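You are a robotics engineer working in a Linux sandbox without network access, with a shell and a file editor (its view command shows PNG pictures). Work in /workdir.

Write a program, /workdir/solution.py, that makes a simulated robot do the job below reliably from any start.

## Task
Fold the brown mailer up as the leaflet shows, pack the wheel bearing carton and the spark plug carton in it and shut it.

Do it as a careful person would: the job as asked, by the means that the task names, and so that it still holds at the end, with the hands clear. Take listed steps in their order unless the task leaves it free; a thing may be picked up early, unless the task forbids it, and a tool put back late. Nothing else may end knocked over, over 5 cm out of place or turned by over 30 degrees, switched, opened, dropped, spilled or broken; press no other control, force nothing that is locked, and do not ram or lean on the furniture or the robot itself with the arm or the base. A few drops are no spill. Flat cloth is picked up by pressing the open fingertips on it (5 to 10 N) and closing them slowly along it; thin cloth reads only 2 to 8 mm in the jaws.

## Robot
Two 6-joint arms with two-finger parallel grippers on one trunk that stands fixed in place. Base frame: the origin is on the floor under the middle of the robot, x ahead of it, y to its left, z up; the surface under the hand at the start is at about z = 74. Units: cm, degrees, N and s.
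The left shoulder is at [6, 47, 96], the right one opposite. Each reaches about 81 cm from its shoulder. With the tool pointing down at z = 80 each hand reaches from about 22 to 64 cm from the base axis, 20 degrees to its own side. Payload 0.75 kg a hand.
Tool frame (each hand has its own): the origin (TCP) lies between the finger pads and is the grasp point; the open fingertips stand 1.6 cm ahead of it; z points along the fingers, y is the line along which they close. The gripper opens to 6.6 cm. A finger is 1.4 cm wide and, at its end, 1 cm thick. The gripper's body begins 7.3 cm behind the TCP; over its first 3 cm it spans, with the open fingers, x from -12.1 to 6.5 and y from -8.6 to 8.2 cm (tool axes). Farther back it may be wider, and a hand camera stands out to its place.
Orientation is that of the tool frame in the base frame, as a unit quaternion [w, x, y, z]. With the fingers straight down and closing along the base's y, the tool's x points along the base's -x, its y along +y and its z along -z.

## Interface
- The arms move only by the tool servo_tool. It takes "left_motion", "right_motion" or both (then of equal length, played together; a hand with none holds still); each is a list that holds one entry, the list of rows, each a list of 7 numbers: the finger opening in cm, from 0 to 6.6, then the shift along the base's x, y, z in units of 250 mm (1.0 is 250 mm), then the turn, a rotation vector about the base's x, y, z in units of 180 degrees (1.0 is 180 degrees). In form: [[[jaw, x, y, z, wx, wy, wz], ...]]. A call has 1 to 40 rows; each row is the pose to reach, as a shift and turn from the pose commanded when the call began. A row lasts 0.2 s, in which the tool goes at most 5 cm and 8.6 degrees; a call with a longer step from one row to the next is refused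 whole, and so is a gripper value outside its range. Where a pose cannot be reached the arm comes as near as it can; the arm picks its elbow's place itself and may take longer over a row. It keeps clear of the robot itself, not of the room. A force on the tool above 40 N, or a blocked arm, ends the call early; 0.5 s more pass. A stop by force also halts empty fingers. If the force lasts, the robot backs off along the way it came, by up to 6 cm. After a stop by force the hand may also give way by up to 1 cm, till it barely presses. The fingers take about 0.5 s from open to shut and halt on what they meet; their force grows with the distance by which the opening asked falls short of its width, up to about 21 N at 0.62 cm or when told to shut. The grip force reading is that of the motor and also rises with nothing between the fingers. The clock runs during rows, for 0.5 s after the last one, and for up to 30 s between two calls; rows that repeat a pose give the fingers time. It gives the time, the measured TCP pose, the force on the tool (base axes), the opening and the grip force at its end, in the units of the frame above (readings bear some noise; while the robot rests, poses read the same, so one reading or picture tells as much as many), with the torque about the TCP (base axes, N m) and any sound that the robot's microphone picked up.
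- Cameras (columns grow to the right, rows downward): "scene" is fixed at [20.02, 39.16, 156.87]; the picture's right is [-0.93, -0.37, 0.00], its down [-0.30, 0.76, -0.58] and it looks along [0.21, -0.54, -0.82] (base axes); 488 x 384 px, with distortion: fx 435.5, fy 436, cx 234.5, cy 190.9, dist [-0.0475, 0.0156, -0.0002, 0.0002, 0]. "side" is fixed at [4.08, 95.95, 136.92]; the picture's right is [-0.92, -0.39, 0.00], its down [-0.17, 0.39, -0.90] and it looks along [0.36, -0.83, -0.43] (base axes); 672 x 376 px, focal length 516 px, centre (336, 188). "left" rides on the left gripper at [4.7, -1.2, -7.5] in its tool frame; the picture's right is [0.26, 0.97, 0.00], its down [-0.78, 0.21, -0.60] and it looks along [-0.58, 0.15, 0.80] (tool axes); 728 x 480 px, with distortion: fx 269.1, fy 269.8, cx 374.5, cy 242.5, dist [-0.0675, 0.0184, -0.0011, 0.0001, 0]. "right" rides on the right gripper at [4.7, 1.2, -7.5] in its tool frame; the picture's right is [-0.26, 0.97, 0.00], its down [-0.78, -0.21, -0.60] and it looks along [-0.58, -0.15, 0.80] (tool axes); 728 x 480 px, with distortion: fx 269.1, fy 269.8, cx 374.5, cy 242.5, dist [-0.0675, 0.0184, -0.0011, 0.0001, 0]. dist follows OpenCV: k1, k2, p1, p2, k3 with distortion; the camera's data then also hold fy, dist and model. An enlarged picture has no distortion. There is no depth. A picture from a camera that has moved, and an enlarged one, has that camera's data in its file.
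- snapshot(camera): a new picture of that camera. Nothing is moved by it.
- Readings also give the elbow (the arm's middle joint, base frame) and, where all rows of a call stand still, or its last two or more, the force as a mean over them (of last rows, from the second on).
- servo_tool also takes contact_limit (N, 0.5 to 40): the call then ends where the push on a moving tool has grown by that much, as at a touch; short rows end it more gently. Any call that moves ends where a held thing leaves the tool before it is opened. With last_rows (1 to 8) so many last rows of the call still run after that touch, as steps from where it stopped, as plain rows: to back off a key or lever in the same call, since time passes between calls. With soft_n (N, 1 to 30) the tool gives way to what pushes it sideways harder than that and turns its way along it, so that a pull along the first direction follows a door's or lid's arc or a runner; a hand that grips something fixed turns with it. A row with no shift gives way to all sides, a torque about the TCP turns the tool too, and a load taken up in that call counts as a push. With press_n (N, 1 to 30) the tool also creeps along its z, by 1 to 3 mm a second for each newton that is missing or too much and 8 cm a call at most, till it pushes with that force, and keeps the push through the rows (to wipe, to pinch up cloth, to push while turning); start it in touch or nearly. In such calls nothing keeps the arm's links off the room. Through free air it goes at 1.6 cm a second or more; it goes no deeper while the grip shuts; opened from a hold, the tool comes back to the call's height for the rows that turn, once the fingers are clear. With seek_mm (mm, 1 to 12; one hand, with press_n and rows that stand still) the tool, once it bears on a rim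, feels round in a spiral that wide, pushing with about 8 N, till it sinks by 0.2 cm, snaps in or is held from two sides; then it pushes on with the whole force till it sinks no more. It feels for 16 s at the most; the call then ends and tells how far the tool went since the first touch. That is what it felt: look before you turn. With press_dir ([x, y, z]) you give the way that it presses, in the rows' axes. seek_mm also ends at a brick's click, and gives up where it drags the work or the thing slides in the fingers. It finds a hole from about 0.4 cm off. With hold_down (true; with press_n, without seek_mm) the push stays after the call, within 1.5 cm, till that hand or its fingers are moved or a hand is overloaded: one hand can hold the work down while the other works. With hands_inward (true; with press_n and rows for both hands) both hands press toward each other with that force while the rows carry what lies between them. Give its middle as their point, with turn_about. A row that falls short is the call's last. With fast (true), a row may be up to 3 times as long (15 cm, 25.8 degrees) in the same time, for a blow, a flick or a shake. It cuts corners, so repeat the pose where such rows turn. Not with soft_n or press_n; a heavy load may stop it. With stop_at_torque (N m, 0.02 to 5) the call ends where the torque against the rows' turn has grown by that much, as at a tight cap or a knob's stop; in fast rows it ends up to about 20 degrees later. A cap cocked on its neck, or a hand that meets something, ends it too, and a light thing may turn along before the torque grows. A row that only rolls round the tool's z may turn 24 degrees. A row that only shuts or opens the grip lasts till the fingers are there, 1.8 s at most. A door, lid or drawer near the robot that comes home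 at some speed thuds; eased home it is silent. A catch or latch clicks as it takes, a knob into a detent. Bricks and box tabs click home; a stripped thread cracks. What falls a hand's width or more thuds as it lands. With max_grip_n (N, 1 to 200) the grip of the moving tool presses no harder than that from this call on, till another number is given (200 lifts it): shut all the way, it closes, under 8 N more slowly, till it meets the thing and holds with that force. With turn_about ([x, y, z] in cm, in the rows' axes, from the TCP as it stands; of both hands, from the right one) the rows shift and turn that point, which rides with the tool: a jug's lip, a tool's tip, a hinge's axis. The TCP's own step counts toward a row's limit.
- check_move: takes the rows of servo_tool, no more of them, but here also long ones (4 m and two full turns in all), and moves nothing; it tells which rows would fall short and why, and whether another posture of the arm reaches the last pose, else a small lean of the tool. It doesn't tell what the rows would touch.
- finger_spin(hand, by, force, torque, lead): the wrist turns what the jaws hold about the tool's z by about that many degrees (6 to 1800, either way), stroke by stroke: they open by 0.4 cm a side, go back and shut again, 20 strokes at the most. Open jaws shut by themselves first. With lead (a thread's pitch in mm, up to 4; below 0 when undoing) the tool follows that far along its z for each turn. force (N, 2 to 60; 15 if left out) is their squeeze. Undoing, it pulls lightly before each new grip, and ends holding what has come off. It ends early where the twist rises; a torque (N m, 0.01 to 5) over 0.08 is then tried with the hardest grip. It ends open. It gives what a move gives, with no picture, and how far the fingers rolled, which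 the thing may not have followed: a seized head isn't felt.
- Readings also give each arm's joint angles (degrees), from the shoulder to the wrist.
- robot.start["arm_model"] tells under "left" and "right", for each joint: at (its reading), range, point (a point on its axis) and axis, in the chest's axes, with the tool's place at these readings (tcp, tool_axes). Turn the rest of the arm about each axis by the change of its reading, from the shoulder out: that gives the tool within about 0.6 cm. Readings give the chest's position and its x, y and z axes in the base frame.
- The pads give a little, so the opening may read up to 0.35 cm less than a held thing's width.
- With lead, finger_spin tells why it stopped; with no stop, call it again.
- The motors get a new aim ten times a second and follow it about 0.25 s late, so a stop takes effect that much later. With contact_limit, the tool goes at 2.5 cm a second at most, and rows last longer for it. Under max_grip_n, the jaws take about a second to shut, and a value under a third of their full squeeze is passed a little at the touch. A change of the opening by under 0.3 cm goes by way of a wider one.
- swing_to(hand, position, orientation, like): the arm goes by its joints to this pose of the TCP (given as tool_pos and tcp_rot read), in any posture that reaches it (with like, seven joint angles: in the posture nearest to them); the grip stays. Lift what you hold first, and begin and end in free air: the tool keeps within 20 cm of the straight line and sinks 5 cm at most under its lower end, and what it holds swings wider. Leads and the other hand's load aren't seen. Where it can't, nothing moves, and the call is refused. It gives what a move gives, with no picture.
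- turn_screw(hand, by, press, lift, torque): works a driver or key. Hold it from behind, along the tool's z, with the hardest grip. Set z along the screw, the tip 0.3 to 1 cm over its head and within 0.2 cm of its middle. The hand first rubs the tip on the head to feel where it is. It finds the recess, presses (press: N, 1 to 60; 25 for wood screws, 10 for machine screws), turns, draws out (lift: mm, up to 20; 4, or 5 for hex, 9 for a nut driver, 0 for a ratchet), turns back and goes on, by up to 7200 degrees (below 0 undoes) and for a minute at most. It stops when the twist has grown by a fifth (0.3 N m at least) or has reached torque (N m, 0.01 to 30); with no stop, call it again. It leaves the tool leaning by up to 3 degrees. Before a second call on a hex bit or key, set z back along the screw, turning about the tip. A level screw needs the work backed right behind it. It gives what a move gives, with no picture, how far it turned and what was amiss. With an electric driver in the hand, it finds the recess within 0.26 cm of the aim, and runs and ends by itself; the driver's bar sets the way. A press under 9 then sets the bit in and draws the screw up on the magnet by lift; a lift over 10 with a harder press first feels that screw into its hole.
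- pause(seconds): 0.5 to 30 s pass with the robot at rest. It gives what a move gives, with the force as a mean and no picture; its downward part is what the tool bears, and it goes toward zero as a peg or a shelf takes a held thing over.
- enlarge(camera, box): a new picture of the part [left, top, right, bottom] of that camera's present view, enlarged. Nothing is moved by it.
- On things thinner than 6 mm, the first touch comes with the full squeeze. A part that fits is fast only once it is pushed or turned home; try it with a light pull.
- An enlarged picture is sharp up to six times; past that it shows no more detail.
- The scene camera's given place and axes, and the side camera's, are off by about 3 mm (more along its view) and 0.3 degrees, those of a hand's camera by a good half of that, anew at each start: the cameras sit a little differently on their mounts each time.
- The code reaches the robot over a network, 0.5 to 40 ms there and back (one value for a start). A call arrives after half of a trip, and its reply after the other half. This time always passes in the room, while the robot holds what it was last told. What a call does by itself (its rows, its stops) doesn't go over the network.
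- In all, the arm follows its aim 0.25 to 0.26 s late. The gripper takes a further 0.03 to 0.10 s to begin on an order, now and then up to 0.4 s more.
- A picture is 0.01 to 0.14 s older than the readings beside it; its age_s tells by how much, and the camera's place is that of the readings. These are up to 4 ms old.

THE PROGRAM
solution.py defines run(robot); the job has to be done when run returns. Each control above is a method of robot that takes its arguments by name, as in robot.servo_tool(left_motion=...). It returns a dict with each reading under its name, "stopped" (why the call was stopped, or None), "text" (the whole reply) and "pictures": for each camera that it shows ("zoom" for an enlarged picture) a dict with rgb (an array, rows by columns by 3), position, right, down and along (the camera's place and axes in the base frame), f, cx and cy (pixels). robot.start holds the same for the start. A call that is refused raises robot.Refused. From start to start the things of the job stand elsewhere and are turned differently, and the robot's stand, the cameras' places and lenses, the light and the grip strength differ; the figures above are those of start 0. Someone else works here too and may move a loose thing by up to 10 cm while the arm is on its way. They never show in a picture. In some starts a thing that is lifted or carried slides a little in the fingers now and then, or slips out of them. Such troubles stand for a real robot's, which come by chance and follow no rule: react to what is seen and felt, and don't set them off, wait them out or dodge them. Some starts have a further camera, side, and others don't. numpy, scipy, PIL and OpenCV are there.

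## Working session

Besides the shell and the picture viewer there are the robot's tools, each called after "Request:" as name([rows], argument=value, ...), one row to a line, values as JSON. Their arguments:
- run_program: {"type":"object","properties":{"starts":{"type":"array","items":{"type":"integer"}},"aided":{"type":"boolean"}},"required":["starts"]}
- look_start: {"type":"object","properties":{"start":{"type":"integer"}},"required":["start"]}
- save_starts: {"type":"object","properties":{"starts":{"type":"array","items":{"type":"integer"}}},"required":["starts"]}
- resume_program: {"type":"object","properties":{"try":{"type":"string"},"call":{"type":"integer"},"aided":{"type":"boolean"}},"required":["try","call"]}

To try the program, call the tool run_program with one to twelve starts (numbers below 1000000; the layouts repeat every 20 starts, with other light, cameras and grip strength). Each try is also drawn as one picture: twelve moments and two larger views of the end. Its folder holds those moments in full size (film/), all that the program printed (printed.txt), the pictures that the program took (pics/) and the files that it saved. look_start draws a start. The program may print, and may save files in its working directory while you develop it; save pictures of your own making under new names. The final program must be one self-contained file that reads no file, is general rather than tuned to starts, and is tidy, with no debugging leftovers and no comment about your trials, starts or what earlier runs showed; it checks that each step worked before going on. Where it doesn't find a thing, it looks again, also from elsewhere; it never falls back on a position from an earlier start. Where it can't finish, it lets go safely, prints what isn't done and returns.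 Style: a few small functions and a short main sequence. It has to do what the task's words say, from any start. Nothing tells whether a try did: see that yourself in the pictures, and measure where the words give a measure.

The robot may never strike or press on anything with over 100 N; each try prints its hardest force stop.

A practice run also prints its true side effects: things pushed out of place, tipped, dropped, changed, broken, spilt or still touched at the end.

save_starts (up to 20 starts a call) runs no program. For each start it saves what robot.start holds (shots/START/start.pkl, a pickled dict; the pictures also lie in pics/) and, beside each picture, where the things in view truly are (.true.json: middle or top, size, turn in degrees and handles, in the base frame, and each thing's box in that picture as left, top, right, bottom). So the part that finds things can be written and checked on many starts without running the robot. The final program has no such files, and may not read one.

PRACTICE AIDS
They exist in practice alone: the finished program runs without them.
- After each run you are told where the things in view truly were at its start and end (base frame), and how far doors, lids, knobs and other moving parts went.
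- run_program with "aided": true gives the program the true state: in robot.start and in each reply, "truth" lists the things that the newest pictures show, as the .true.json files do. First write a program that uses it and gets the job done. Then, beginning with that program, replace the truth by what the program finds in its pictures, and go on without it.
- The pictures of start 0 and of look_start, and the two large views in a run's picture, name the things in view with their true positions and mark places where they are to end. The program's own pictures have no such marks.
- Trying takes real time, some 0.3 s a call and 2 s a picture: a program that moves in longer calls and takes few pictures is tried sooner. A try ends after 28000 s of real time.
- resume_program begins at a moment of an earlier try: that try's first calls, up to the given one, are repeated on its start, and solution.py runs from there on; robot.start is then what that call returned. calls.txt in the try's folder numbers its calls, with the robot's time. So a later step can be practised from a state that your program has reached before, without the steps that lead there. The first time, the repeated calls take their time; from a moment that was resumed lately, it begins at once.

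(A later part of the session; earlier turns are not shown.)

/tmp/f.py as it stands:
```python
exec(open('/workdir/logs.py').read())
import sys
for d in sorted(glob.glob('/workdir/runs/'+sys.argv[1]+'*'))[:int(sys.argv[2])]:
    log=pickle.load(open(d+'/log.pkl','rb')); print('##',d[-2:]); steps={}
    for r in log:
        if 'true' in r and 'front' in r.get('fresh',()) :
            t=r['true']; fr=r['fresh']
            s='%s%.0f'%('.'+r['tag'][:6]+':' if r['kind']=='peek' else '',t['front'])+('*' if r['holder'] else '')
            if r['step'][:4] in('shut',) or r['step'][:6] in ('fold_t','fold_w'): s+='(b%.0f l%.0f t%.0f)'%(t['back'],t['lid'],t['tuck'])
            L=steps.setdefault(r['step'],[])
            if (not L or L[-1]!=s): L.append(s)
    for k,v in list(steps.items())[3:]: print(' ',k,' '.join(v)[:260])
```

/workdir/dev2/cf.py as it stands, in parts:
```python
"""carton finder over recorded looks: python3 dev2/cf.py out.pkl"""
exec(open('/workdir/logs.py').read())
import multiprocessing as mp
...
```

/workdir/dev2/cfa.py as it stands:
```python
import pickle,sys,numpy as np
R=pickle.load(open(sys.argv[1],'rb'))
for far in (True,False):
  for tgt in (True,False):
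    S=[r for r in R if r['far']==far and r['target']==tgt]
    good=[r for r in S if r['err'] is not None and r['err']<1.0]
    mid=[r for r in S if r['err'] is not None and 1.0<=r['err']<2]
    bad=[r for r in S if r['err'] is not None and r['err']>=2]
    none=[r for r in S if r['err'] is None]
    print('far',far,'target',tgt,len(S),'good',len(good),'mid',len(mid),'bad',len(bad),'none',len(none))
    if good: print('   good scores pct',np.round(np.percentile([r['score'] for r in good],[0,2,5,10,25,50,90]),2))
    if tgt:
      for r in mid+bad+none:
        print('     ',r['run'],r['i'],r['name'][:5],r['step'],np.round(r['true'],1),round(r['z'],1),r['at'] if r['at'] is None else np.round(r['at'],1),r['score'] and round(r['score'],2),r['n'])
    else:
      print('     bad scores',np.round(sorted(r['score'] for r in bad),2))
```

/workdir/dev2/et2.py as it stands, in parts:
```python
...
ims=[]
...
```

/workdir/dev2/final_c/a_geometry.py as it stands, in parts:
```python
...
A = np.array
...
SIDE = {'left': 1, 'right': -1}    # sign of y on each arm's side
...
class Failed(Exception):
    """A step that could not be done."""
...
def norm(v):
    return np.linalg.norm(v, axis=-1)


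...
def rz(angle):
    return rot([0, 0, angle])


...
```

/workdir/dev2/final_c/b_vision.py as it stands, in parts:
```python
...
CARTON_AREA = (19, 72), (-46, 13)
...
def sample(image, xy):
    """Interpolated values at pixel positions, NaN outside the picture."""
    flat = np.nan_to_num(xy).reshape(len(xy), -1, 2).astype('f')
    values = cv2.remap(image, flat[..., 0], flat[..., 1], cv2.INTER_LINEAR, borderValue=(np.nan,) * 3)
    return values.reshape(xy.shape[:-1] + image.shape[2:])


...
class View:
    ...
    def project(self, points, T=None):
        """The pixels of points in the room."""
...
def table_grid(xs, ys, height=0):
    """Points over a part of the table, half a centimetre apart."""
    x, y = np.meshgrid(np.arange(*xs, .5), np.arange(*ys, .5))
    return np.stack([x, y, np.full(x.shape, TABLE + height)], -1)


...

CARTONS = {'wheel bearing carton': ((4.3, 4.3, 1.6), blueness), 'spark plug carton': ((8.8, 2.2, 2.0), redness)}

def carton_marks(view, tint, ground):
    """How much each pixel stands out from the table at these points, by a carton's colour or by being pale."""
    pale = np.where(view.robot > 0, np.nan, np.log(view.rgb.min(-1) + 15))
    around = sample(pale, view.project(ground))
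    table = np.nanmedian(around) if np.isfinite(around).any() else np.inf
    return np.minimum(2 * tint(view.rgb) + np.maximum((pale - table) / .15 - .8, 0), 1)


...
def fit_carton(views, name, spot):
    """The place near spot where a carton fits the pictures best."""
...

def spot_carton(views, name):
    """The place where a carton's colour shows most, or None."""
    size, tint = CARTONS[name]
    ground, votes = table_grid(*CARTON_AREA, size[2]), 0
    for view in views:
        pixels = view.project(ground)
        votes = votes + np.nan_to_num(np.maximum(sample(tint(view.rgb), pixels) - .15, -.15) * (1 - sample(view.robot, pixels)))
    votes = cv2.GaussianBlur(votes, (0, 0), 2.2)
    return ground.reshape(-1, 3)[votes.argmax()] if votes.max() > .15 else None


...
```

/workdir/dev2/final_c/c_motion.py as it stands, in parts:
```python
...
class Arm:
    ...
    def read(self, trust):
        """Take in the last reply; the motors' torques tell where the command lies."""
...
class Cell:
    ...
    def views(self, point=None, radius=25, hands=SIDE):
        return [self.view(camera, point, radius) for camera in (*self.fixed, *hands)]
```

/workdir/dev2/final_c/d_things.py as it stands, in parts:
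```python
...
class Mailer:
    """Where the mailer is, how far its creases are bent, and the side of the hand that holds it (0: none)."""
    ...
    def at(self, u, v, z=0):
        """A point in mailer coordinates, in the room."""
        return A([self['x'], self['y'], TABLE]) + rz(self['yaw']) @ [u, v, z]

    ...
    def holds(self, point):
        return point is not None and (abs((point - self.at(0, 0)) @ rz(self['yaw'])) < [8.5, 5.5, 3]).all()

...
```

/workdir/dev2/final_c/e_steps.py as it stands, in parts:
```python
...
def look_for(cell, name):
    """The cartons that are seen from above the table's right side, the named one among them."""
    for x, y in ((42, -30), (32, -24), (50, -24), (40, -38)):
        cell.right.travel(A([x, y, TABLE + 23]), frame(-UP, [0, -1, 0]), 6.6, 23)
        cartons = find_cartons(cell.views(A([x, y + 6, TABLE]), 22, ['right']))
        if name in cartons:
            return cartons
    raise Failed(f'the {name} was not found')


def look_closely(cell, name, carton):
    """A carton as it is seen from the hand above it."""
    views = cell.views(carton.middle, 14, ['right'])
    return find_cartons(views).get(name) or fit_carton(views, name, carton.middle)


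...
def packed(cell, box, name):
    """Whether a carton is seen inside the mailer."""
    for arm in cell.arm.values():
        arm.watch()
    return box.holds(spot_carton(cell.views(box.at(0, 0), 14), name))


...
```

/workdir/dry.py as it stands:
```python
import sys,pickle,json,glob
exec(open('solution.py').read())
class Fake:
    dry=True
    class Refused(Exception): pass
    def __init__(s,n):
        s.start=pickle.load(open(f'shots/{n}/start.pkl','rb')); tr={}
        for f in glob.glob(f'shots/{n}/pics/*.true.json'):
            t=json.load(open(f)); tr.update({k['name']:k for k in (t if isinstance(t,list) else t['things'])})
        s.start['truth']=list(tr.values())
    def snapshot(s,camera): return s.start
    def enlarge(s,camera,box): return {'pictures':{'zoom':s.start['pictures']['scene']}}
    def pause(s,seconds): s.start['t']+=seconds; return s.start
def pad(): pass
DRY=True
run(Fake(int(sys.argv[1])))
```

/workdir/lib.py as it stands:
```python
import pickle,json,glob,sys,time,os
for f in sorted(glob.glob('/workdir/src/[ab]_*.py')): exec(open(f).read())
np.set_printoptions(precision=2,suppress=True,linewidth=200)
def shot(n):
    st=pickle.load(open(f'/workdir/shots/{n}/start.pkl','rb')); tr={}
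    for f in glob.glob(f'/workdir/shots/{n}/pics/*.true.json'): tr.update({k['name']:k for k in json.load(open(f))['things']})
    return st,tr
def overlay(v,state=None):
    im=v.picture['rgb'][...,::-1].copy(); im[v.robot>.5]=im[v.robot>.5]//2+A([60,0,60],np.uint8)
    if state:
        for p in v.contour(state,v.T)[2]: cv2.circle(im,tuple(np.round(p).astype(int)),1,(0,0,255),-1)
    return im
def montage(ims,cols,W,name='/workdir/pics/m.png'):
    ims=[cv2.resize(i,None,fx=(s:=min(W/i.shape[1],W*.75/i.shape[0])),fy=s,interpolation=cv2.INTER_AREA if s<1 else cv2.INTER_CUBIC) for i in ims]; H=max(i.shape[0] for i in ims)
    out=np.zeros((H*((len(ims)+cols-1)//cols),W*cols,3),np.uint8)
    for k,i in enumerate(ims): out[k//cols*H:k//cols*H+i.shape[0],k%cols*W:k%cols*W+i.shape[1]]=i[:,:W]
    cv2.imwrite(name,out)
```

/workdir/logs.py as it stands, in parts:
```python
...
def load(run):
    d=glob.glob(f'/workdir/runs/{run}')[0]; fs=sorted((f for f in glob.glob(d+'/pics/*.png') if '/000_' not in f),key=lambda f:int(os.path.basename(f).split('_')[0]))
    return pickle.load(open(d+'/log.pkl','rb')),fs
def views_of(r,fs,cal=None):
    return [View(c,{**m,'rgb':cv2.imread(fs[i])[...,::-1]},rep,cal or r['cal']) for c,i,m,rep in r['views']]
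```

```bash
cd /workdir; grep -n "CARTON_AREA" src/*.py | head -3; cat logs.py; cat dev2/hooks.py | head -80; cat mk.sh final.sh; cat ends.py
```

```text
src/b_vision.py:6:CARTON_AREA = (19, 72), (-46, 13)
src/b_vision.py:339:    (size, tint), ground, pose = CARTONS[name], table_grid(*CARTON_AREA), spot * [1, 1, 0]
src/b_vision.py:351:    ground, votes = table_grid(*CARTON_AREA, size[2]), 0
exec(open('/workdir/lib.py').read())
def load(run):
    d=glob.glob(f'/workdir/runs/{run}')[0]; fs=sorted((f for f in glob.glob(d+'/pics/*.png') if '/000_' not in f),key=lambda f:int(os.path.basename(f).split('_')[0]))
    return pickle.load(open(d+'/log.pkl','rb')),fs
def views_of(r,fs,cal=None):
    return [View(c,{**m,'rgb':cv2.imread(fs[i])[...,::-1]},rep,cal or r['cal']) for c,i,m,rep in r['views']]


# ---- development hooks
import pickle, base64, time
from scipy.optimize import least_squares
np.set_printoptions(precision=2, suppress=True, linewidth=250)
TRUE_NAMES = {'front wall': 'front', 'back wall': 'back', 'lid': 'lid', 'tuck flap': 'tuck'}
MID = {'front': (0, -4.6), 'back': (0, 4.6), 'lid': (0, 10.5), 'tuck': (0, 19.46)}
for s, k in HAND.items():
    TRUE_NAMES.update({f'{k} {a}': f'{k} {b}' for a, b in (('outer wall', 'outer'), ('wall top', 'top'), ('inner wall', 'inner'), ('front ear', 'front ear'), ('back ear', 'back ear'), ('lid wing', 'wing'))})
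    MID.update({k + ' outer': (8.58 * s, 0), k + ' top': (14.47 * s, 0), k + ' inner': (14.96 * s, 0), k + ' front ear': (8.34 * s, -7.59), k + ' back ear': (8.34 * s, 7.6), k + ' wing': (7.77 * s, 14.88)})
def short(k): return ''.join(w[0].upper() if w in SIDE else w[:1] if len(k.split()) == 3 else w[:3] for w in k.split()) if ' ' in k else k
def true_state(tr, prior):
    st = dict(prior); piv = []; fresh = set()
    if 'brown mailer' in tr:
        m = tr['brown mailer']; st.update(x=m['centre'][0], y=m['centre'][1], yaw=prior['yaw'] + wrap(m['yaw'] - prior['yaw']))
    for n, t in tr.items():
        k = TRUE_NAMES.get(n[13:])
        if k: st[k] = t['now']; piv.append((k, t['pivot'])); fresh.add(k)
    def f(x):
        M = place({**st, 'x': x[0], 'y': x[1], 'yaw': x[2]})
        return np.r_[x[0] - st['x'], x[1] - st['y'], (x[2] - st['yaw']) * .1, np.ravel([apply(M[k], [*MID[k], 0])[:2] - p[:2] for k, p in piv])]
    x = least_squares(f, [st['x'], st['y'], st['yaw']], loss='cauchy', f_scale=.1).x
    st.update(x=x[0], y=x[1], yaw=x[2]); return st, fresh
class D: cell = box = None; truth = {}; pics = 0; calls = 0; log = []; views = []; step = ''; shown = {}; offset = np.zeros(3); allt = {}; AIDED = True; RESUME = None; STOP = 99
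def report(*a): print('  #', *[round(x, 2) if isinstance(x, float) else x for x in a])
_call = Cell.call
def call(self, control, **kw):
    D.cell = self; D.calls += 1
    r = _call(self, control, **kw); D.truth.update(t := {t['name']: t for t in r.get('truth', [])}); D.allt.update(t)
    if control in ('snapshot', 'enlarge'):
        pic = r['pictures']['zoom' if control == 'enlarge' else kw['camera']]
        D.views.append((kw['camera'], D.pics, {k: v for k, v in pic.items() if k != 'rgb'}, {k: v for k, v in r.items() if k not in ('text', 'pictures', 'truth')})); D.pics += 1
    else:
        odd = [l[:260] for l in r['text'].split('\n') if l.strip() and not l.startswith(('t:', 'left_', 'right_', 'chest', 'truth', 'stops so far')) and 'joints allow a turn' not in l]
        if odd: print('  TEXT t%.0f' % r['t'], odd)
    return r
Cell.call = call
def show(tag, st, more=''):
    ch = {k: v for k, v in st.items() if abs(v - D.shown.get(k, 0)) > (.3 if k in 'xy' else 1.9 if k == 'yaw' else 4)}; D.shown.update(ch); c = D.cell
    arms = ' '.join('%s%.1f/%.0fN/j%.1f' % (a.hand[0], norm(a.goal[0] - a.pose()[0]), norm(c.reply[a.hand + '_force']), a.opening) for a in c.arm.values() if norm(a.goal[0] - a.aside) > .1)
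    print(f"  {tag} t{c.reply['t']:.0f} [{arms}]", ' '.join(f'{short(k)}={v:.1f}' if k in 'xy' else f'{short(k)}={v:.0f}' for k, v in ch.items()), more)
def record(kind, **kw):
    D.log.append(dict(kind=kind, step=D.step, t=D.cell.reply['t'], views=D.views, cal=dict(D.cell.cal), holder=D.box.holder, cartons={k: v for k, v in D.allt.items() if k in CARTONS}, **kw)); D.views = []
def peek(tag, picture=True):
    if not D.AIDED: return show(tag, {})
    D.truth = {}; D.views = []
    if picture:
        for cam in D.cell.fixed: D.cell.view(cam, D.box.at(0, 2, 5), 14)
    else: D.cell.view('right')
    st, fresh = true_state(D.truth, D.box.state); show('.' + tag, {k: st[k] for k in (*fresh, 'x', 'y', 'yaw')})
    record('peek', tag=tag, true=st, fresh=fresh)
_measure = Mailer.measure
def logged_measure(self, views, changed):
    expected = dict(self.state); t0 = time.process_time()
    st, ag = measure(views, self.state, self.cell.cal, changed); t0 = time.process_time() - t0
    true, fresh, err = {}, (), ''
    if D.AIDED:
        true, fresh = true_state(D.truth, st); e = {k: st[k] - true[k] for k in st}; e['x'] -= D.offset[0]; e['y'] -= D.offset[1]
        err = ' '.join(['e%.1f,%.1f,%.0f' % (e['x'], e['y'], e['yaw'])] * int(np.hypot(e['x'], e['y']) > .35 or abs(e['yaw']) > 2) + ['!%s=%.0f' % (short(k), true[k]) for k in fresh if abs(e[k]) > (7 if k[-3:] not in ('top', 'ner') else 20)])
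    show('look a%.0f' % (ag * 100), st, err)
    D.views = D.views[-len(views):]; record('look', expected=expected, changed=list(changed), found=dict(st), true=true, fresh=fresh); D.truth = {}
    if ag < .55: raise Failed('the mailer is not seen well enough')
    self.state = st
_find_cartons = find_cartons
def find_cartons(views):
    cs_ = _find_cartons(views); o = []
    for name in CARTONS:
        c, t = cs_.get(name), D.allt.get(name)
        if c and t:
            e = c.middle[:2] - t['centre'][:2] - D.offset[:2]
            o += [name[:5], c.middle[:2].round(1), 'e%.1f,%d s%.2f' % (norm(e), round(wrap(c.yaw - t['yaw'], 90 if c.size[0] < 5 else 180)), c.score), '!' * int(norm(e) > 1), t.get('tilt') or '']
        else: o += [name[:5], c.middle[:2].round(1) if c else 'none', t and t['centre']]
    print('  cartons', *o)
    keep = D.views[-len(views):]; D.views = keep; record('cartons', name='spark plug carton', found={k: tuple(c) for k, c in cs_.items()}, state=dict(D.box.state)); D.views = list(keep)
    return cs_
_calibrate = calibrate
def calibrate(views, state, cal):
    st, ag = _calibrate(views, state, cal); record('survey', state=dict(st))
    if D.AIDED:
#!/bin/bash
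# [X="aided extra"] mk.sh [run mark]
cd /workdir; (cat src/*.py dev2/hooks.py; for f in ${X-aided}; do cat dev2/$f.py; done
if [ -n "$1" ]; then echo "D.RESUME='$(base64 -w0 $(ls -d runs/$1*)/mark$2.pkl)'"; python3 -c "
import pickle,sys;print('call',pickle.load(open('$(ls -d runs/$1*)/mark$2.pkl','rb'))['calls'],file=sys.stderr)"; fi) > solution.py; python3 -m py_compile solution.py
#!/bin/bash
cd /workdir; cat src/*.py | grep -v '#dev' > solution.py; python3 -m py_compile solution.py && wc solution.py
grep -nE 'peek|report\(|truth|pickle|open\(' solution.py
python3 - <<'P'
import ast,re,builtins
src=open('/workdir/solution.py').read(); t=ast.parse(src)
names=[n.name for n in ast.walk(t) if isinstance(n,(ast.FunctionDef,ast.ClassDef))]
for n in set(names):
    if len(re.findall(r'\b'+n+r'\b',src))<2 and not n.startswith('__'): print('unused',n)
print('max line',max(map(len,src.splitlines())), sum(len(l)>130 for l in src.splitlines()))
P
import sys; from lib import *
pre=sys.argv[1]; ims=[]
def crop(f,pt,r):
    j=json.load(open(f[:-3]+'json')); im=cv2.imread(f)
    c=j if 'position' in j else j['camera']
    R=np.c_[c['right'],c['down'],c['along']]; d=(pt-A(c['position']))@R
    x,y=d[0]/d[2]*c['f']+c['cx'],d[1]/d[2]*c['f']+c['cy']; h=r*c['f']/d[2]
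    M=A([[150/h,0,150-150/h*x],[0,150/h,112-150/h*y]])
    o=cv2.warpAffine(im,M,(300,225),flags=cv2.INTER_CUBIC)
    g=np.log(.45)/np.log(np.median(o)/255+.01); return (255*(o/255)**min(g,1)).astype(np.uint8)
for d in sorted(glob.glob(f'runs/{pre}*'),key=lambda d:int(d.split('start')[1])):
    L=sorted(glob.glob(d+'/pics/*_left.png'),key=lambda f:int(os.path.basename(f).split('_')[0])); R=sorted(glob.glob(d+'/pics/*_right.png'),key=lambda f:int(os.path.basename(f).split('_')[0]))
    for f in (L[-3],R[-3],L[-1],R[-1]):
        o=crop(f,A([37,1,78.]),12); cv2.putText(o,d.split('start')[1]+' '+os.path.basename(f)[:-4],(3,14),0,.45,(0,255,255),1); ims.append(o)
n=len(ims)//8*4
montage(ims[:n],4,300,'pics/m.png'); montage(ims[n:],4,300,'pics/m2.png')
```

```bash
cd /workdir; python3 ends.py 068; ls pics | tail -5
```

```text
rect.png
rect0.png
scenes_a.png
scenes_b.png
z.png
```

View /workdir/pics/m.png

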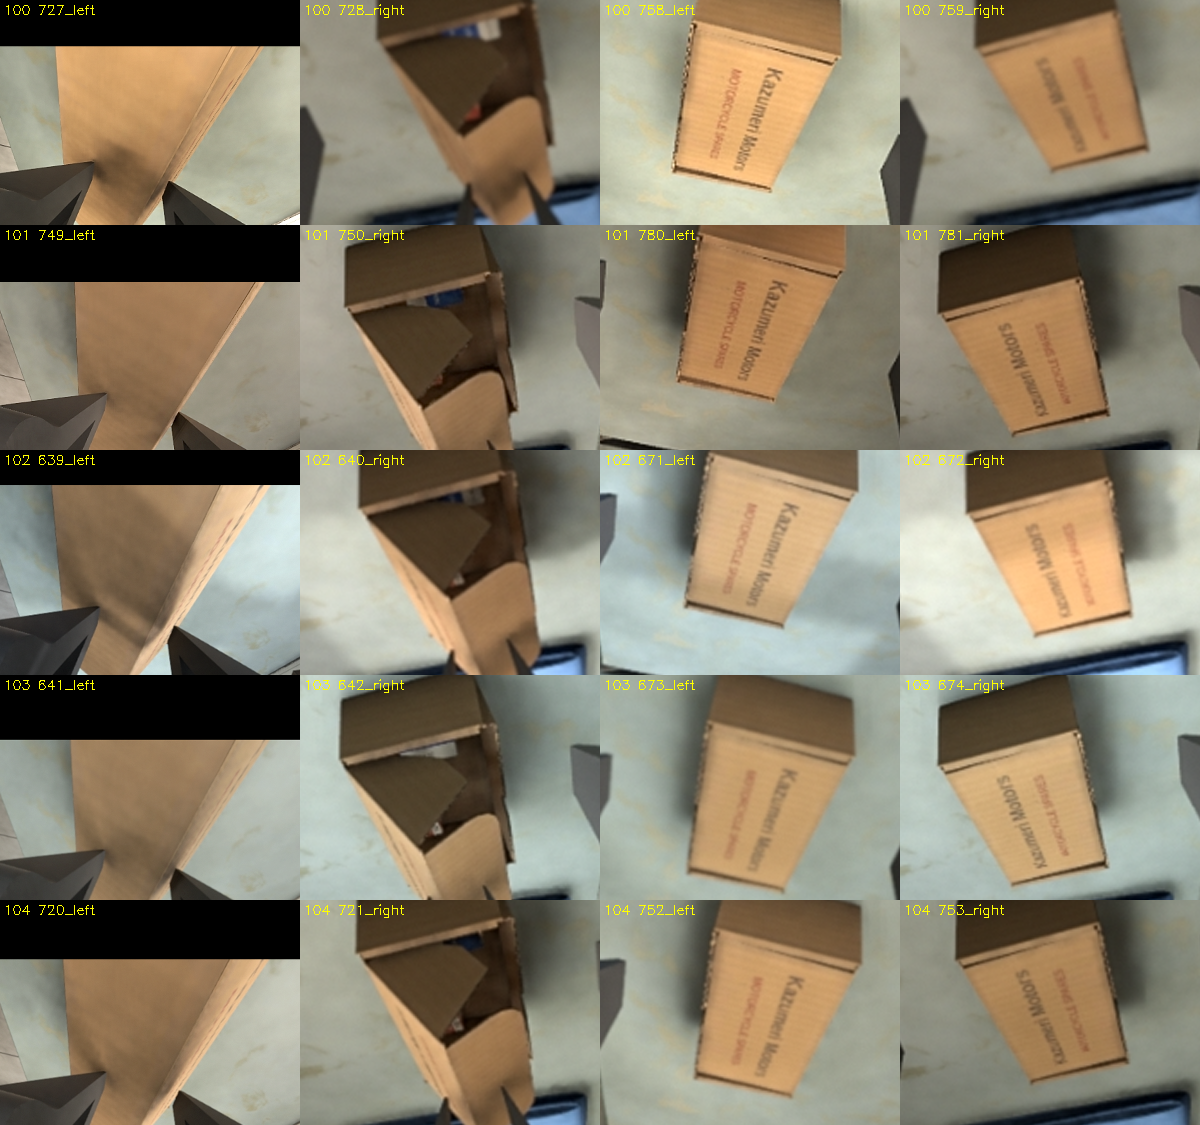

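View /workdir/pics/m2.png

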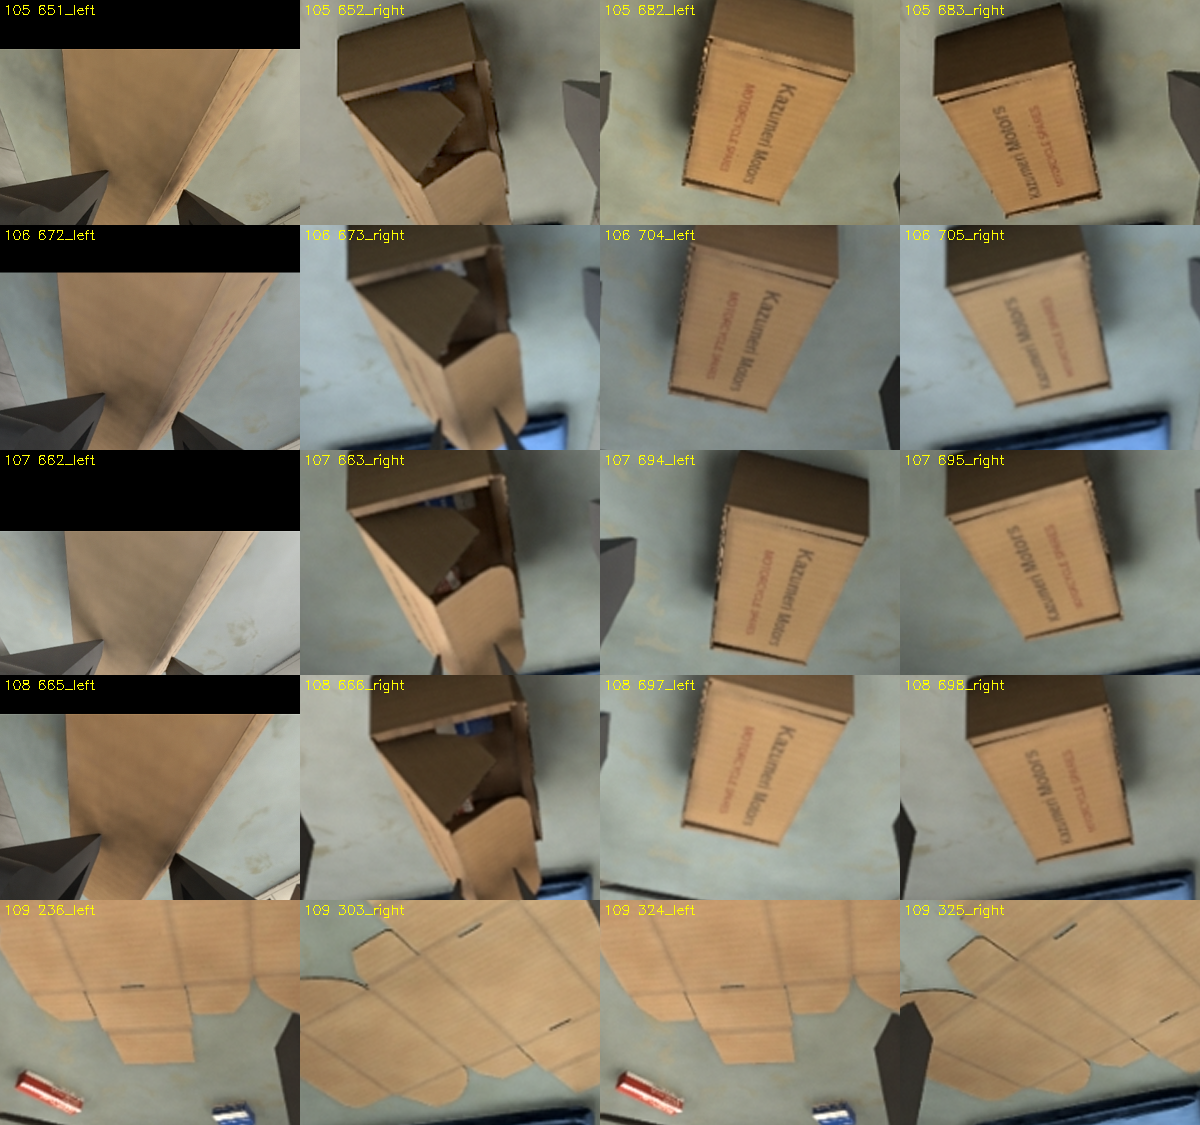

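```bash
cd /workdir; cat > dev2/v109.py <<'E'
exec(open('/workdir/logs.py').read())
L,fs=load('069*')
r=L[1]; V=views_of(r,fs); name='wheel bearing carton'
size,tint=CARTONS[name]; ground=table_grid((14,72),(-46,13),size[2]); ims=[]
tot=0
for view in V:
    px=view.project(ground); v=np.nan_to_num(np.maximum(sample(tint(view.rgb),px)-.15,-.15)*(1-sample(view.robot,px))); tot=tot+v
    ims.append(np.nan_to_num(sample(view.rgb,px)).astype(np.uint8)[...,::-1]); print(view.camera)
g=cv2.GaussianBlur(tot,(0,0),2.2)
for x0 in (14,19,20,21,22,23):
    m=np.where(ground[...,0]>=x0,g,-9); print(x0,m.max().round(2),ground.reshape(-1,3)[m.argmax()])
ims.append(np.repeat((np.clip(g*200+60,0,255)).astype(np.uint8)[...,None],3,-1))
cv2.imwrite('pics/z.png',cv2.resize(np.hstack(ims),None,fx=2.5,fy=2.5))
E
python3 dev2/v109.py; python3 - <<'E'
import json,glob
xs=[]
for f in glob.glob('/workdir/shots/*/pics/*scene.true.json')+glob.glob('/workdir/shots/*/pics/*right.true.json'):
    j=json.load(open(f)); T=j if isinstance(j,list) else j.get('things',j)
    for t in T:
        if 'carton' in t.get('name',''): xs.append((t['name'][:5],*t['centre'][:2]))
import numpy as np
for n in ('wheel','spark'):
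    a=np.array([x[1:] for x in xs if x[0]==n]); print(n,len(a),a.min(0),a.max(0))
E
```

```text
scene
side
right
14 0.72 [19.   0.  75.6]
19 0.72 [19.   0.  75.6]
20 0.65 [20.  -0.5 75.6]
21 0.57 [ 54.5 -23.   75.6]
22 0.57 [ 54.5 -23.   75.6]
23 0.57 [ 54.5 -23.   75.6]
wheel 160 [ 26.5 -32.8] [ 60.6 -13.5]
spark 160 [ 22.8 -32.6] [ 56.6 -21. ]
```

View /workdir/pics/z.png

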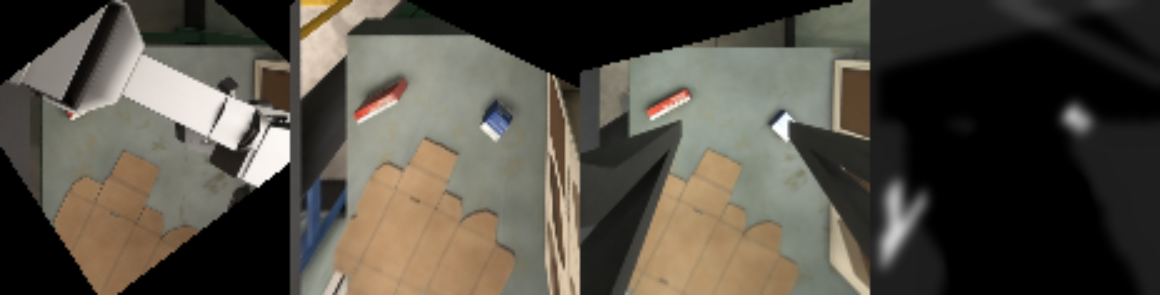

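```bash
cd /workdir; python3 - <<'E'
import re
p='src/b_vision.py'; s=open(p).read()
a=s.index('def spot_carton'); 
new='''def peaks(ground, votes, least):
    """The places of up to four separate peaks of the votes, the highest first."""
    for _ in range(4):
        if votes.max() > least:
            spot = ground.reshape(-1, 3)[votes.argmax()]
            votes = np.where(norm(ground - spot) < 6, least, votes)
            yield spot


def colour_spots(views, name):
    """The places where a carton's colour shows most."""
    size, tint = CARTONS[name]
    ground, votes = table_grid(*CARTON_AREA, size[2]), 0
    for view in views:
        pixels = view.project(ground)
        votes = votes + np.nan_to_num(np.maximum(sample(tint(view.rgb), pixels) - .15, -.15) * (1 - sample(view.robot, pixels)))
    return peaks(ground, cv2.GaussianBlur(votes, (0, 0), 2.2), .15)


def pale_spots(view):
    """The places of the most striking small pale things on the table."""
    ground = table_grid(*CARTON_AREA, 1.8)
    votes = np.nan_to_num(sample(carton_marks(view, blueness, table_grid((22, 60), (-40, -15))), view.project(ground)))
    return peaks(ground, cv2.GaussianBlur(votes, (0, 0), 3) - cv2.GaussianBlur(votes, (0, 0), 9), 0)


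def best_fit(cartons):
    return max(filter(None, cartons), key=lambda carton: carton.score, default=None)


def is_clear(carton):
    """Whether a fit is good enough to be the carton, and not something else of its colour."""
    return carton is not None and carton.score > .66


def find_cartons(views):
    """The best fit for each carton: by its colour or, where glare washes that out, by its shape in the last view."""
    cartons = {name: best_fit(fit_carton(views, name, spot) for spot in colour_spots(views, name)) for name in CARTONS}
    for spot in () if all(map(is_clear, cartons.values())) else pale_spots(views[-1]):
        fits = {name: fit_carton(views[-1:], name, spot) for name in CARTONS}
        name = max(fits, key=lambda key: fits[key].score)
        taken = any(is_clear(other) and norm(other.middle - fits[name].middle) < 3 for other in cartons.values())
        if fits[name].score > .95 and not taken and not is_clear(cartons[name]):
            cartons[name] = fits[name]
    return {name: carton for name, carton in cartons.items() if carton}
'''
open(p,'w').write(s[:a]+new)
E
tail -c 300 dev2/final_c/b_vision.py | cat -A | tail -3; head -3 src/c_motion.py | cat -A; grep -n "^Carton\|Carton =" src/*.py; cat lib.py | head -20
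cat > dev2/pk.py <<'E'
exec(open('/workdir/logs.py').read())
import multiprocessing as mp
cv2.setNumThreads(1)
def one(d):
    out=[]; run=os.path.basename(d)
    try: L,fs=load(run)
    except Exception: return out
    for i,r in enumerate(L):
        if r['kind']=='look' and r['step'].startswith('pack') and r['holder']==0 and len(r['cartons'])==2:
            V=views_of(r,fs)
            if sum(v.camera in SIDE for v in V)<2: continue
            b=Mailer(None); b.state=r['found']
            for name in CARTONS:
                size,tint=CARTONS[name]; ground,votes=table_grid(*CARTON_AREA,size[2]),0
                for view in V:
                    px=view.project(ground); votes=votes+np.nan_to_num(np.maximum(sample(tint(view.rgb),px)-.15,-.15)*(1-sample(view.robot,px)))
                g=cv2.GaussianBlur(votes,(0,0),2.2)
                ins=(abs((ground-b.at(0,0))@rz(b['yaw']))<[8.5,5.5,3]).all(-1)
                t=A(r['cartons'][name]['centre'])
                out.append((run,i,name,bool(b.holds(t)) and t[2]<77,g[ins].max(),g[~ins].max(),ground[~ins][g[~ins].argmax()][:2]))
    return out
if __name__=='__main__':
    ds=[os.path.dirname(f) for f in sorted(glob.glob('/workdir/runs/0[56]*/log.pkl'))]
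    ds=list({d.split('start')[1]:d for d in ds}.values())
    with mp.Pool(2) as p: R=sum(p.map(one,ds,1),[])
    for name in CARTONS:
        for inside in (False,True):
            S=[r for r in R if r[2]==name and r[3]==inside]
            print(name,inside,len(S),'in',np.percentile([r[4] for r in S],[0,2,10,50,90,98,100]).round(2),'out',np.percentile([r[5] for r in S],[0,10,50,90,100]).round(2))
    pickle.dump(R,open('pk.pkl','wb'))
E
time python3 dev2/pk.py
```

```text
        if fits[name].score > .95 and all(norm(other.middle - fits[name].middle) > 3 for other in cartons.values()):$
            cartons.setdefault(name, fits[name])$
    return cartons$
$
$
# Moving$
src/b_vision.py:5:Carton = namedtuple('Carton', 'middle yaw size score', defaults=[0])
import pickle,json,glob,sys,time,os
for f in sorted(glob.glob('/workdir/src/[ab]_*.py')): exec(open(f).read())
np.set_printoptions(precision=2,suppress=True,linewidth=200)
def shot(n):
    st=pickle.load(open(f'/workdir/shots/{n}/start.pkl','rb')); tr={}
    for f in glob.glob(f'/workdir/shots/{n}/pics/*.true.json'): tr.update({k['name']:k for k in json.load(open(f))['things']})
    return st,tr
def overlay(v,state=None):
    im=v.picture['rgb'][...,::-1].copy(); im[v.robot>.5]=im[v.robot>.5]//2+A([60,0,60],np.uint8)
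    if state:
        for p in v.contour(state,v.T)[2]: cv2.circle(im,tuple(np.round(p).astype(int)),1,(0,0,255),-1)
    return im
def montage(ims,cols,W,name='/workdir/pics/m.png'):
    ims=[cv2.resize(i,None,fx=(s:=min(W/i.shape[1],W*.75/i.shape[0])),fy=s,interpolation=cv2.INTER_AREA if s<1 else cv2.INTER_CUBIC) for i in ims]; H=max(i.shape[0] for i in ims)
    out=np.zeros((H*((len(ims)+cols-1)//cols),W*cols,3),np.uint8)
    for k,i in enumerate(ims): out[k//cols*H:k//cols*H+i.shape[0],k%cols*W:k%cols*W+i.shape[1]]=i[:,:W]
    cv2.imwrite(name,out)multiprocessing.pool.RemoteTraceback: 
"""
Traceback (most recent call last):
  File "/workdir/dev2/pk.py", line 12, in one
    b=Mailer(None); b.state=r['found']
      ^^^^^^
NameError: name 'Mailer' is not defined. Did you mean: 'Failed'?
"""

The above exception was the direct cause of the following exception:

Traceback (most recent call last):
  File "/workdir/dev2/pk.py", line 25, in <module>
    with mp.Pool(2) as p: R=sum(p.map(one,ds,1),[])
                                ~~~~~^^^^^^^^^^
NameError: name 'Mailer' is not defined

real	0m4.699s
user	0m7.574s
sys	0m0.929s
```

```bash
cd /workdir; sed -i "s#^import multiprocessing as mp#import multiprocessing as mp\nexec(open('/workdir/src/d_things.py').read())#" dev2/pk.py; time python3 dev2/pk.py; time python3 dev2/cf.py cf_new.pkl; python3 dev2/cfa.py cf_new.pkl
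```

```text
wheel bearing carton False 70 in [-0.6  -0.6  -0.51 -0.3  -0.15 -0.15 -0.15] out [-0.04  0.08  0.5   1.07  1.72]
wheel bearing carton True 100 in [0.19 0.24 0.42 0.71 1.21 1.81 2.1 ] out [-0.15 -0.14 -0.    0.    0.  ]
spark plug carton False 137 in [-0.6  -0.56 -0.46 -0.3   0.14  0.37  0.5 ] out [-0.    0.28  0.56  1.16  1.84]
spark plug carton True 33 in [0.35 0.43 0.6  1.   1.34 1.53 1.6 ] out [-0.15 -0.14 -0.    0.04  0.13]
52 950 0.7475678878273682
far True target True 320 good 318 mid 0 bad 0 none 2
   good scores pct [0.59 0.71 0.74 0.79 0.87 0.96 1.19]
      052_start25 1 wheel set_ [ 26.4 -16.9] 74.8 None None 3
      052_start25 2 wheel set_ [ 26.4 -16.9] 74.8 None None 3
far True target False 338 good 328 mid 1 bad 2 none 7
   good scores pct [0.53 0.63 0.72 0.75 0.88 0.96 1.17]
     bad scores [0.53 0.7 ]
far False target True 137 good 129 mid 1 bad 7 none 0
   good scores pct [0.67 0.82 0.83 0.88 0.96 1.03 1.17]
      062_start83 5 spark set_ [ 29.6 -27.2] 75.0 [ 27.8 -27.2] 0.69 3
      050_start35 3 wheel set_ [ 42.6 -30.8] 74.8 [ 38.5 -27.6] 0.5 3
      069_start109 2 wheel set_ [ 54.8 -20.9] 74.8 [17.5  2.2] 0.59 3
      069_start109 4 wheel set_ [ 54.8 -20.9] 74.8 [17.4  2.4] 0.6 3
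      069_start109 7 wheel set_ [ 54.8 -20.9] 74.8 [17.4  2.4] 0.59 3
      069_start109 9 wheel set_ [ 54.8 -20.9] 74.8 [21.9 -1.2] 0.61 3
      069_start109 10 wheel set_ [ 54.8 -20.9] 74.8 [19.4  4.6] 0.6 3
      069_start109 11 wheel set_ [ 54.8 -20.9] 74.8 [ 27.2 -10.8] 0.57 3
far False target False 155 good 107 mid 2 bad 8 none 38
   good scores pct [0.54 0.57 0.59 0.61 0.69 0.78 0.98]
     bad scores [0.54 0.54 0.58 0.59 0.61 0.62 0.99 0.99]
real	0m24.939s
user	0m44.324s
sys	0m1.529s

real	3m32.766s
user	6m25.861s
sys	0m30.000s
```

```bash
cd /workdir; python3 - <<'E'
exec(open('/workdir/logs.py').read())
R=pickle.load(open('pk.pkl','rb'))
for r in R:
    if not r[3] and r[4]>0.05:
        L,fs=load(r[0]); print(r[0],r[1],r[2][:5],round(r[4],2),round(r[5],2),np.round(L[r[1]]['cartons'][r[2]]['centre'],1))
E
```

```text
050_start24 72 spark 0.5 0.4 [ 32.1 -19.1  82.7]
050_start27 61 spark 0.15 0.45 [ 31.1 -19.2  82.7]
050_start32 69 spark 0.19 0.53 [ 31.  -18.4  82.7]
052_start34 70 spark 0.14 0.53 [ 31.6 -21.4  82.9]
052_start37 74 spark 0.36 0.53 [ 31.9 -21.2  82.9]
052_start30 121 spark 0.34 0.51 [ 31.1 -20.8  83. ]
054_start44 78 spark 0.12 0.36 [ 31.5 -21.6  82.8]
054_start45 70 spark 0.08 0.56 [ 31.7 -18.4  82.6]
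054_start48 86 spark 0.15 0.34 [ 30.7 -21.1  83. ]
054_start49 74 spark 0.16 0.34 [ 30.3 -20.7  82.9]
054_start51 73 spark 0.3 0.51 [ 31.  -20.9  83. ]
054_start52 73 spark 0.35 0.69 [ 32.3 -21.5  82.2]
054_start56 89 spark 0.31 0.51 [ 31.8 -21.3  82.9]
058_start66 89 spark 0.43 0.51 [ 31.8 -18.3  82.8]
058_start70 82 spark 0.37 0.62 [ 32.2 -18.7  82.6]
058_start71 79 spark 0.3 0.61 [ 32.3 -21.6  82.3]
058_start74 73 spark 0.27 0.66 [ 31.5 -21.5  82.9]
062_start83 68 spark 0.07 0.66 [ 31.9 -21.1  82.7]
```

```bash
cd /workdir; python3 - <<'E'
p='src/e_steps.py'; s=open(p).read()
def rep(a,b):
    global s
    assert s.count(a)==1,a; s=s.replace(a,b)
rep("        if name in cartons:\n            return cartons\n    raise Failed(f'the {name} was not found')","        if is_clear(cartons.get(name)):\n            return cartons\n    raise Failed(f'the {name} was not found')")
rep("    return find_cartons(views).get(name) or fit_carton(views, name, carton.middle)","    found = find_cartons(views).get(name)\n    return found if is_clear(found) else best_fit([found, fit_carton(views, name, carton.middle)])")
rep("    return box.holds(spot_carton(cell.views(box.at(0, 0), 14), name))","    return any(map(box.holds, colour_spots(cell.views(box.at(0, 0), 14), name)))")
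open(p,'w').write(s)
p='src/d_things.py'; s=open(p).read()
rep("        return point is not None and (abs(","        return (abs(")
open(p,'w').write(s)
E
grep -n "spot_carton\|holds" src/*.py dev2/*.py | grep -v final_c; python3 - <<'E'
import pickle,numpy as np
R=pickle.load(open('/workdir/cf_new.pkl','rb'))
for r in R:
    if r['target'] and r['far'] and r['score'] and r['score']<.72: print(r['run'],r['i'],r['name'][:5],r['step'],np.round(r['true'],1),round(r['err'],2),round(r['score'],2))
for r in R:
    if r['score'] and r['score']>.66 and r['err']>2: print('BAD',r['run'],r['i'],r['name'][:5],r['target'],r['far'],r['step'],np.round(r['true'],1),r['z'],np.round(r['at'],1),round(r['score'],2))
E
```

```text
src/a_geometry.py:191:    """Each panel's transform from blank to base coordinates; state holds x, y, yaw and the creases' angles."""
src/d_things.py:9:    """Where the mailer is, how far its creases are bent, and the side of the hand that holds it (0: none)."""
src/d_things.py:29:    def holds(self, point):
src/e_steps.py:142:    return any(map(box.holds, colour_spots(cell.views(box.at(0, 0), 14), name)))
src/e_steps.py:685:    """Push the front wall upright with one finger, while the other holds the mailer down."""
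dev2/ct.py:14:            sp=spot_carton(views_of(r,fs),*CARTONS[r['name']]); e=None if sp is None else (*(sp[:2]-t['centre'][:2]-off[:2]),0)
dev2/dry.py:49:find_cartons=lambda v:dict(CAR); spot_carton=lambda v,n:CAR[n].middle; ear_stands_out=lambda *a:False
dev2/pale.py:32:            t=A(r['cartons'][name]['centre']); spot=spot_carton(vs,size,tint); marks=marks_of(vs,tint)
dev2/pale2.py:19:                out.append((os.path.basename(d),mode,name[:5],round(r['t']),t[1]>-14,vs[-1].T[2,3]>100,name==r['name'],spot_carton(vs,name) is None,c and round(norm(c.middle[:2]-t[:2]-off),1),c and round(c.score,2),t0))
dev2/pk.py:21:                out.append((run,i,name,bool(b.holds(t)) and t[2]<77,g[ins].max(),g[~ins].max(),ground[~ins][g[~ins].argmax()][:2]))
050_start36 72 wheel pack [ 53.3 -22.4] 0.19 0.7
054_start52 8 spark set_ [ 28.4 -21.7] 0.58 0.69
054_start52 9 spark set_ [ 28.4 -21.7] 0.58 0.69
063_start60 7 spark set_ [ 57.4 -22. ] 0.12 0.66
062_start61 72 spark pack [ 47.1 -27.1] 0.14 0.7
058_start71 1 wheel set_ [ 53.2 -19.3] 0.37 0.71
058_start71 2 wheel set_ [ 53.2 -19.3] 0.37 0.71
058_start71 6 spark set_ [ 23.2 -23.8] 0.38 0.71
058_start71 7 spark set_ [ 23.2 -23.8] 0.38 0.71
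058_start77 10 spark set_ [ 31.9 -21.2] 0.31 0.59
060_start79 4 spark set_ [ 28.6 -24.6] 0.08 0.71
BAD 054_start45 66 wheel False True pack [37.5 -3.3] 75.0 [37.4 -1.1] 0.7
BAD 054_start48 79 spark False False pack [ 29.1 -27.1] 75.0 [ 70.3 -27.6] 0.99
BAD 066_start91 2 spark False False set_ [ 23.3 -23.8] 75.0 [69.3 15.4] 0.99
```

```bash
cd /workdir; python3 - <<'E'
p='src/b_vision.py'; s=open(p).read()
a="""    ground = table_grid(*CARTON_AREA, 1.8)
    votes = np.nan_to_num(sample(carton_marks(view, blueness, table_grid((22, 60), (-40, -15))), view.project(ground)))
"""
b="""    ground = table_grid((21, 65), (-42, -5), 1.8)
    votes = np.nan_to_num(sample(carton_marks(view, blueness, table_grid((22, 60), (-40, -15))), view.project(ground)))
"""
assert a in s; s=s.replace(a,b); open(p,'w').write(s)
E
sed -i 's/spot_carton=lambda v,n:CAR\[n\].middle/colour_spots=lambda v,n:[CAR[n].middle]/' dev2/dry.py; grep -n "Carton(" dev2/dry.py; cat dev2/stop2.py; time python3 dev2/cf.py cf_new.pkl; python3 dev2/cfa.py cf_new.pkl
```

```text
48:CAR={n:Carton(A([*tr[n]['centre'][:2],TABLE]),tr[n]['yaw'],CARTONS[n][0]) for n in CARTONS}
52:    p,R=_pick(cell,cartons,name,target,choices); CAR[name]=Carton(target*[1,1,0]+TABLE*UP,np.degrees(np.arctan2(-R[0,1],R[1,1])),CARTONS[name][0]); print('   to',target,R[:,2],p); return p,R

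D.STOP = 2
52 950 0.6938768969705265
far True target True 320 good 318 mid 0 bad 0 none 2
   good scores pct [0.59 0.71 0.74 0.79 0.87 0.96 1.19]
      052_start25 1 wheel set_ [ 26.4 -16.9] 74.8 None None 3
      052_start25 2 wheel set_ [ 26.4 -16.9] 74.8 None None 3
far True target False 338 good 328 mid 1 bad 2 none 7
   good scores pct [0.53 0.63 0.72 0.75 0.88 0.96 1.17]
     bad scores [0.53 0.7 ]
far False target True 137 good 129 mid 1 bad 7 none 0
   good scores pct [0.67 0.82 0.83 0.88 0.96 1.03 1.17]
      062_start83 5 spark set_ [ 29.6 -27.2] 75.0 [ 27.8 -27.2] 0.69 3
      050_start35 3 wheel set_ [ 42.6 -30.8] 74.8 [ 38.5 -27.6] 0.5 3
      069_start109 2 wheel set_ [ 54.8 -20.9] 74.8 [17.5  2.2] 0.59 3
      069_start109 4 wheel set_ [ 54.8 -20.9] 74.8 [17.4  2.4] 0.6 3
      069_start109 7 wheel set_ [ 54.8 -20.9] 74.8 [17.4  2.4] 0.59 3
      069_start109 9 wheel set_ [ 54.8 -20.9] 74.8 [21.9 -1.2] 0.61 3
      069_start109 10 wheel set_ [ 54.8 -20.9] 74.8 [19.4  4.6] 0.6 3
      069_start109 11 wheel set_ [ 54.8 -20.9] 74.8 [ 27.2 -10.8] 0.57 3
far False target False 155 good 107 mid 2 bad 7 none 39
   good scores pct [0.54 0.57 0.59 0.61 0.69 0.78 0.98]
     bad scores [0.54 0.54 0.58 0.59 0.61 0.62 0.97]
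real	3m17.569s
user	6m4.764s
sys	0m23.181s
```

```bash
cd /workdir; python3 - <<'E'
import pickle,numpy as np
R=pickle.load(open('/workdir/cf_new.pkl','rb'))
for r in R:
    if r['score'] and r['score']>.66 and r['err']>2: print('BAD',r['run'],r['i'],r['name'][:5],r['target'],r['far'],r['step'],np.round(r['true'],1),r['z'],np.round(r['at'],1),round(r['score'],2))
    if r['run']=='052_start25' and r['name'][0]=='w': print(r['i'],r['target'],r['far'],r['err'],r['score'])
E
sed -i 's/tr\[n\]\[.yaw.\],CARTONS\[n\]\[0\])/tr[n]["yaw"],CARTONS[n][0],1)/; s/R\[1,1\])),CARTONS\[name\]\[0\])/R[1,1])),CARTONS[name][0],1)/' dev2/dry.py; ./mk.sh; python3 dev2/dry.py 11 2>&1 | tail -8
```

```text
1 True True None None
2 True True None None
3 True True 0.2079796998640888 0.7374162615564279
4 True True 0.2079796998640888 0.7374162615564279
5 True False 0.148061548763423 0.8196953603840392
6 False True 0.2224360082760365 0.7766256480016056
7 False True 0.2224360082760365 0.7766256480016056
8 False False None None
BAD 054_start45 66 wheel False True pack [37.5 -3.3] 75.0 [37.4 -1.1] 0.7
BAD 054_start48 79 spark False False pack [ 29.1 -27.1] 75.0 [ 69.7 -27.5] 0.97
   !! tuck_in:1516<shut:1545 l lid 0.4@6/7
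   !! press_lid:1531<shut:1546 l tuck 0.0@4/4
   !! withdraw:733<press_lid:1534 l tuck 0.0@1/5 l f:lid 0.1@1/5
   !! turn_aside:738<watch:744 l f:lid 0.7@1/10
===== 20 square_front[] call 0 t997
   !! withdraw:733<press_lid:1534 l f:front 0.4@1/5
The mailer is packed and shut.
looks 52 t 1035.2000000000007
```

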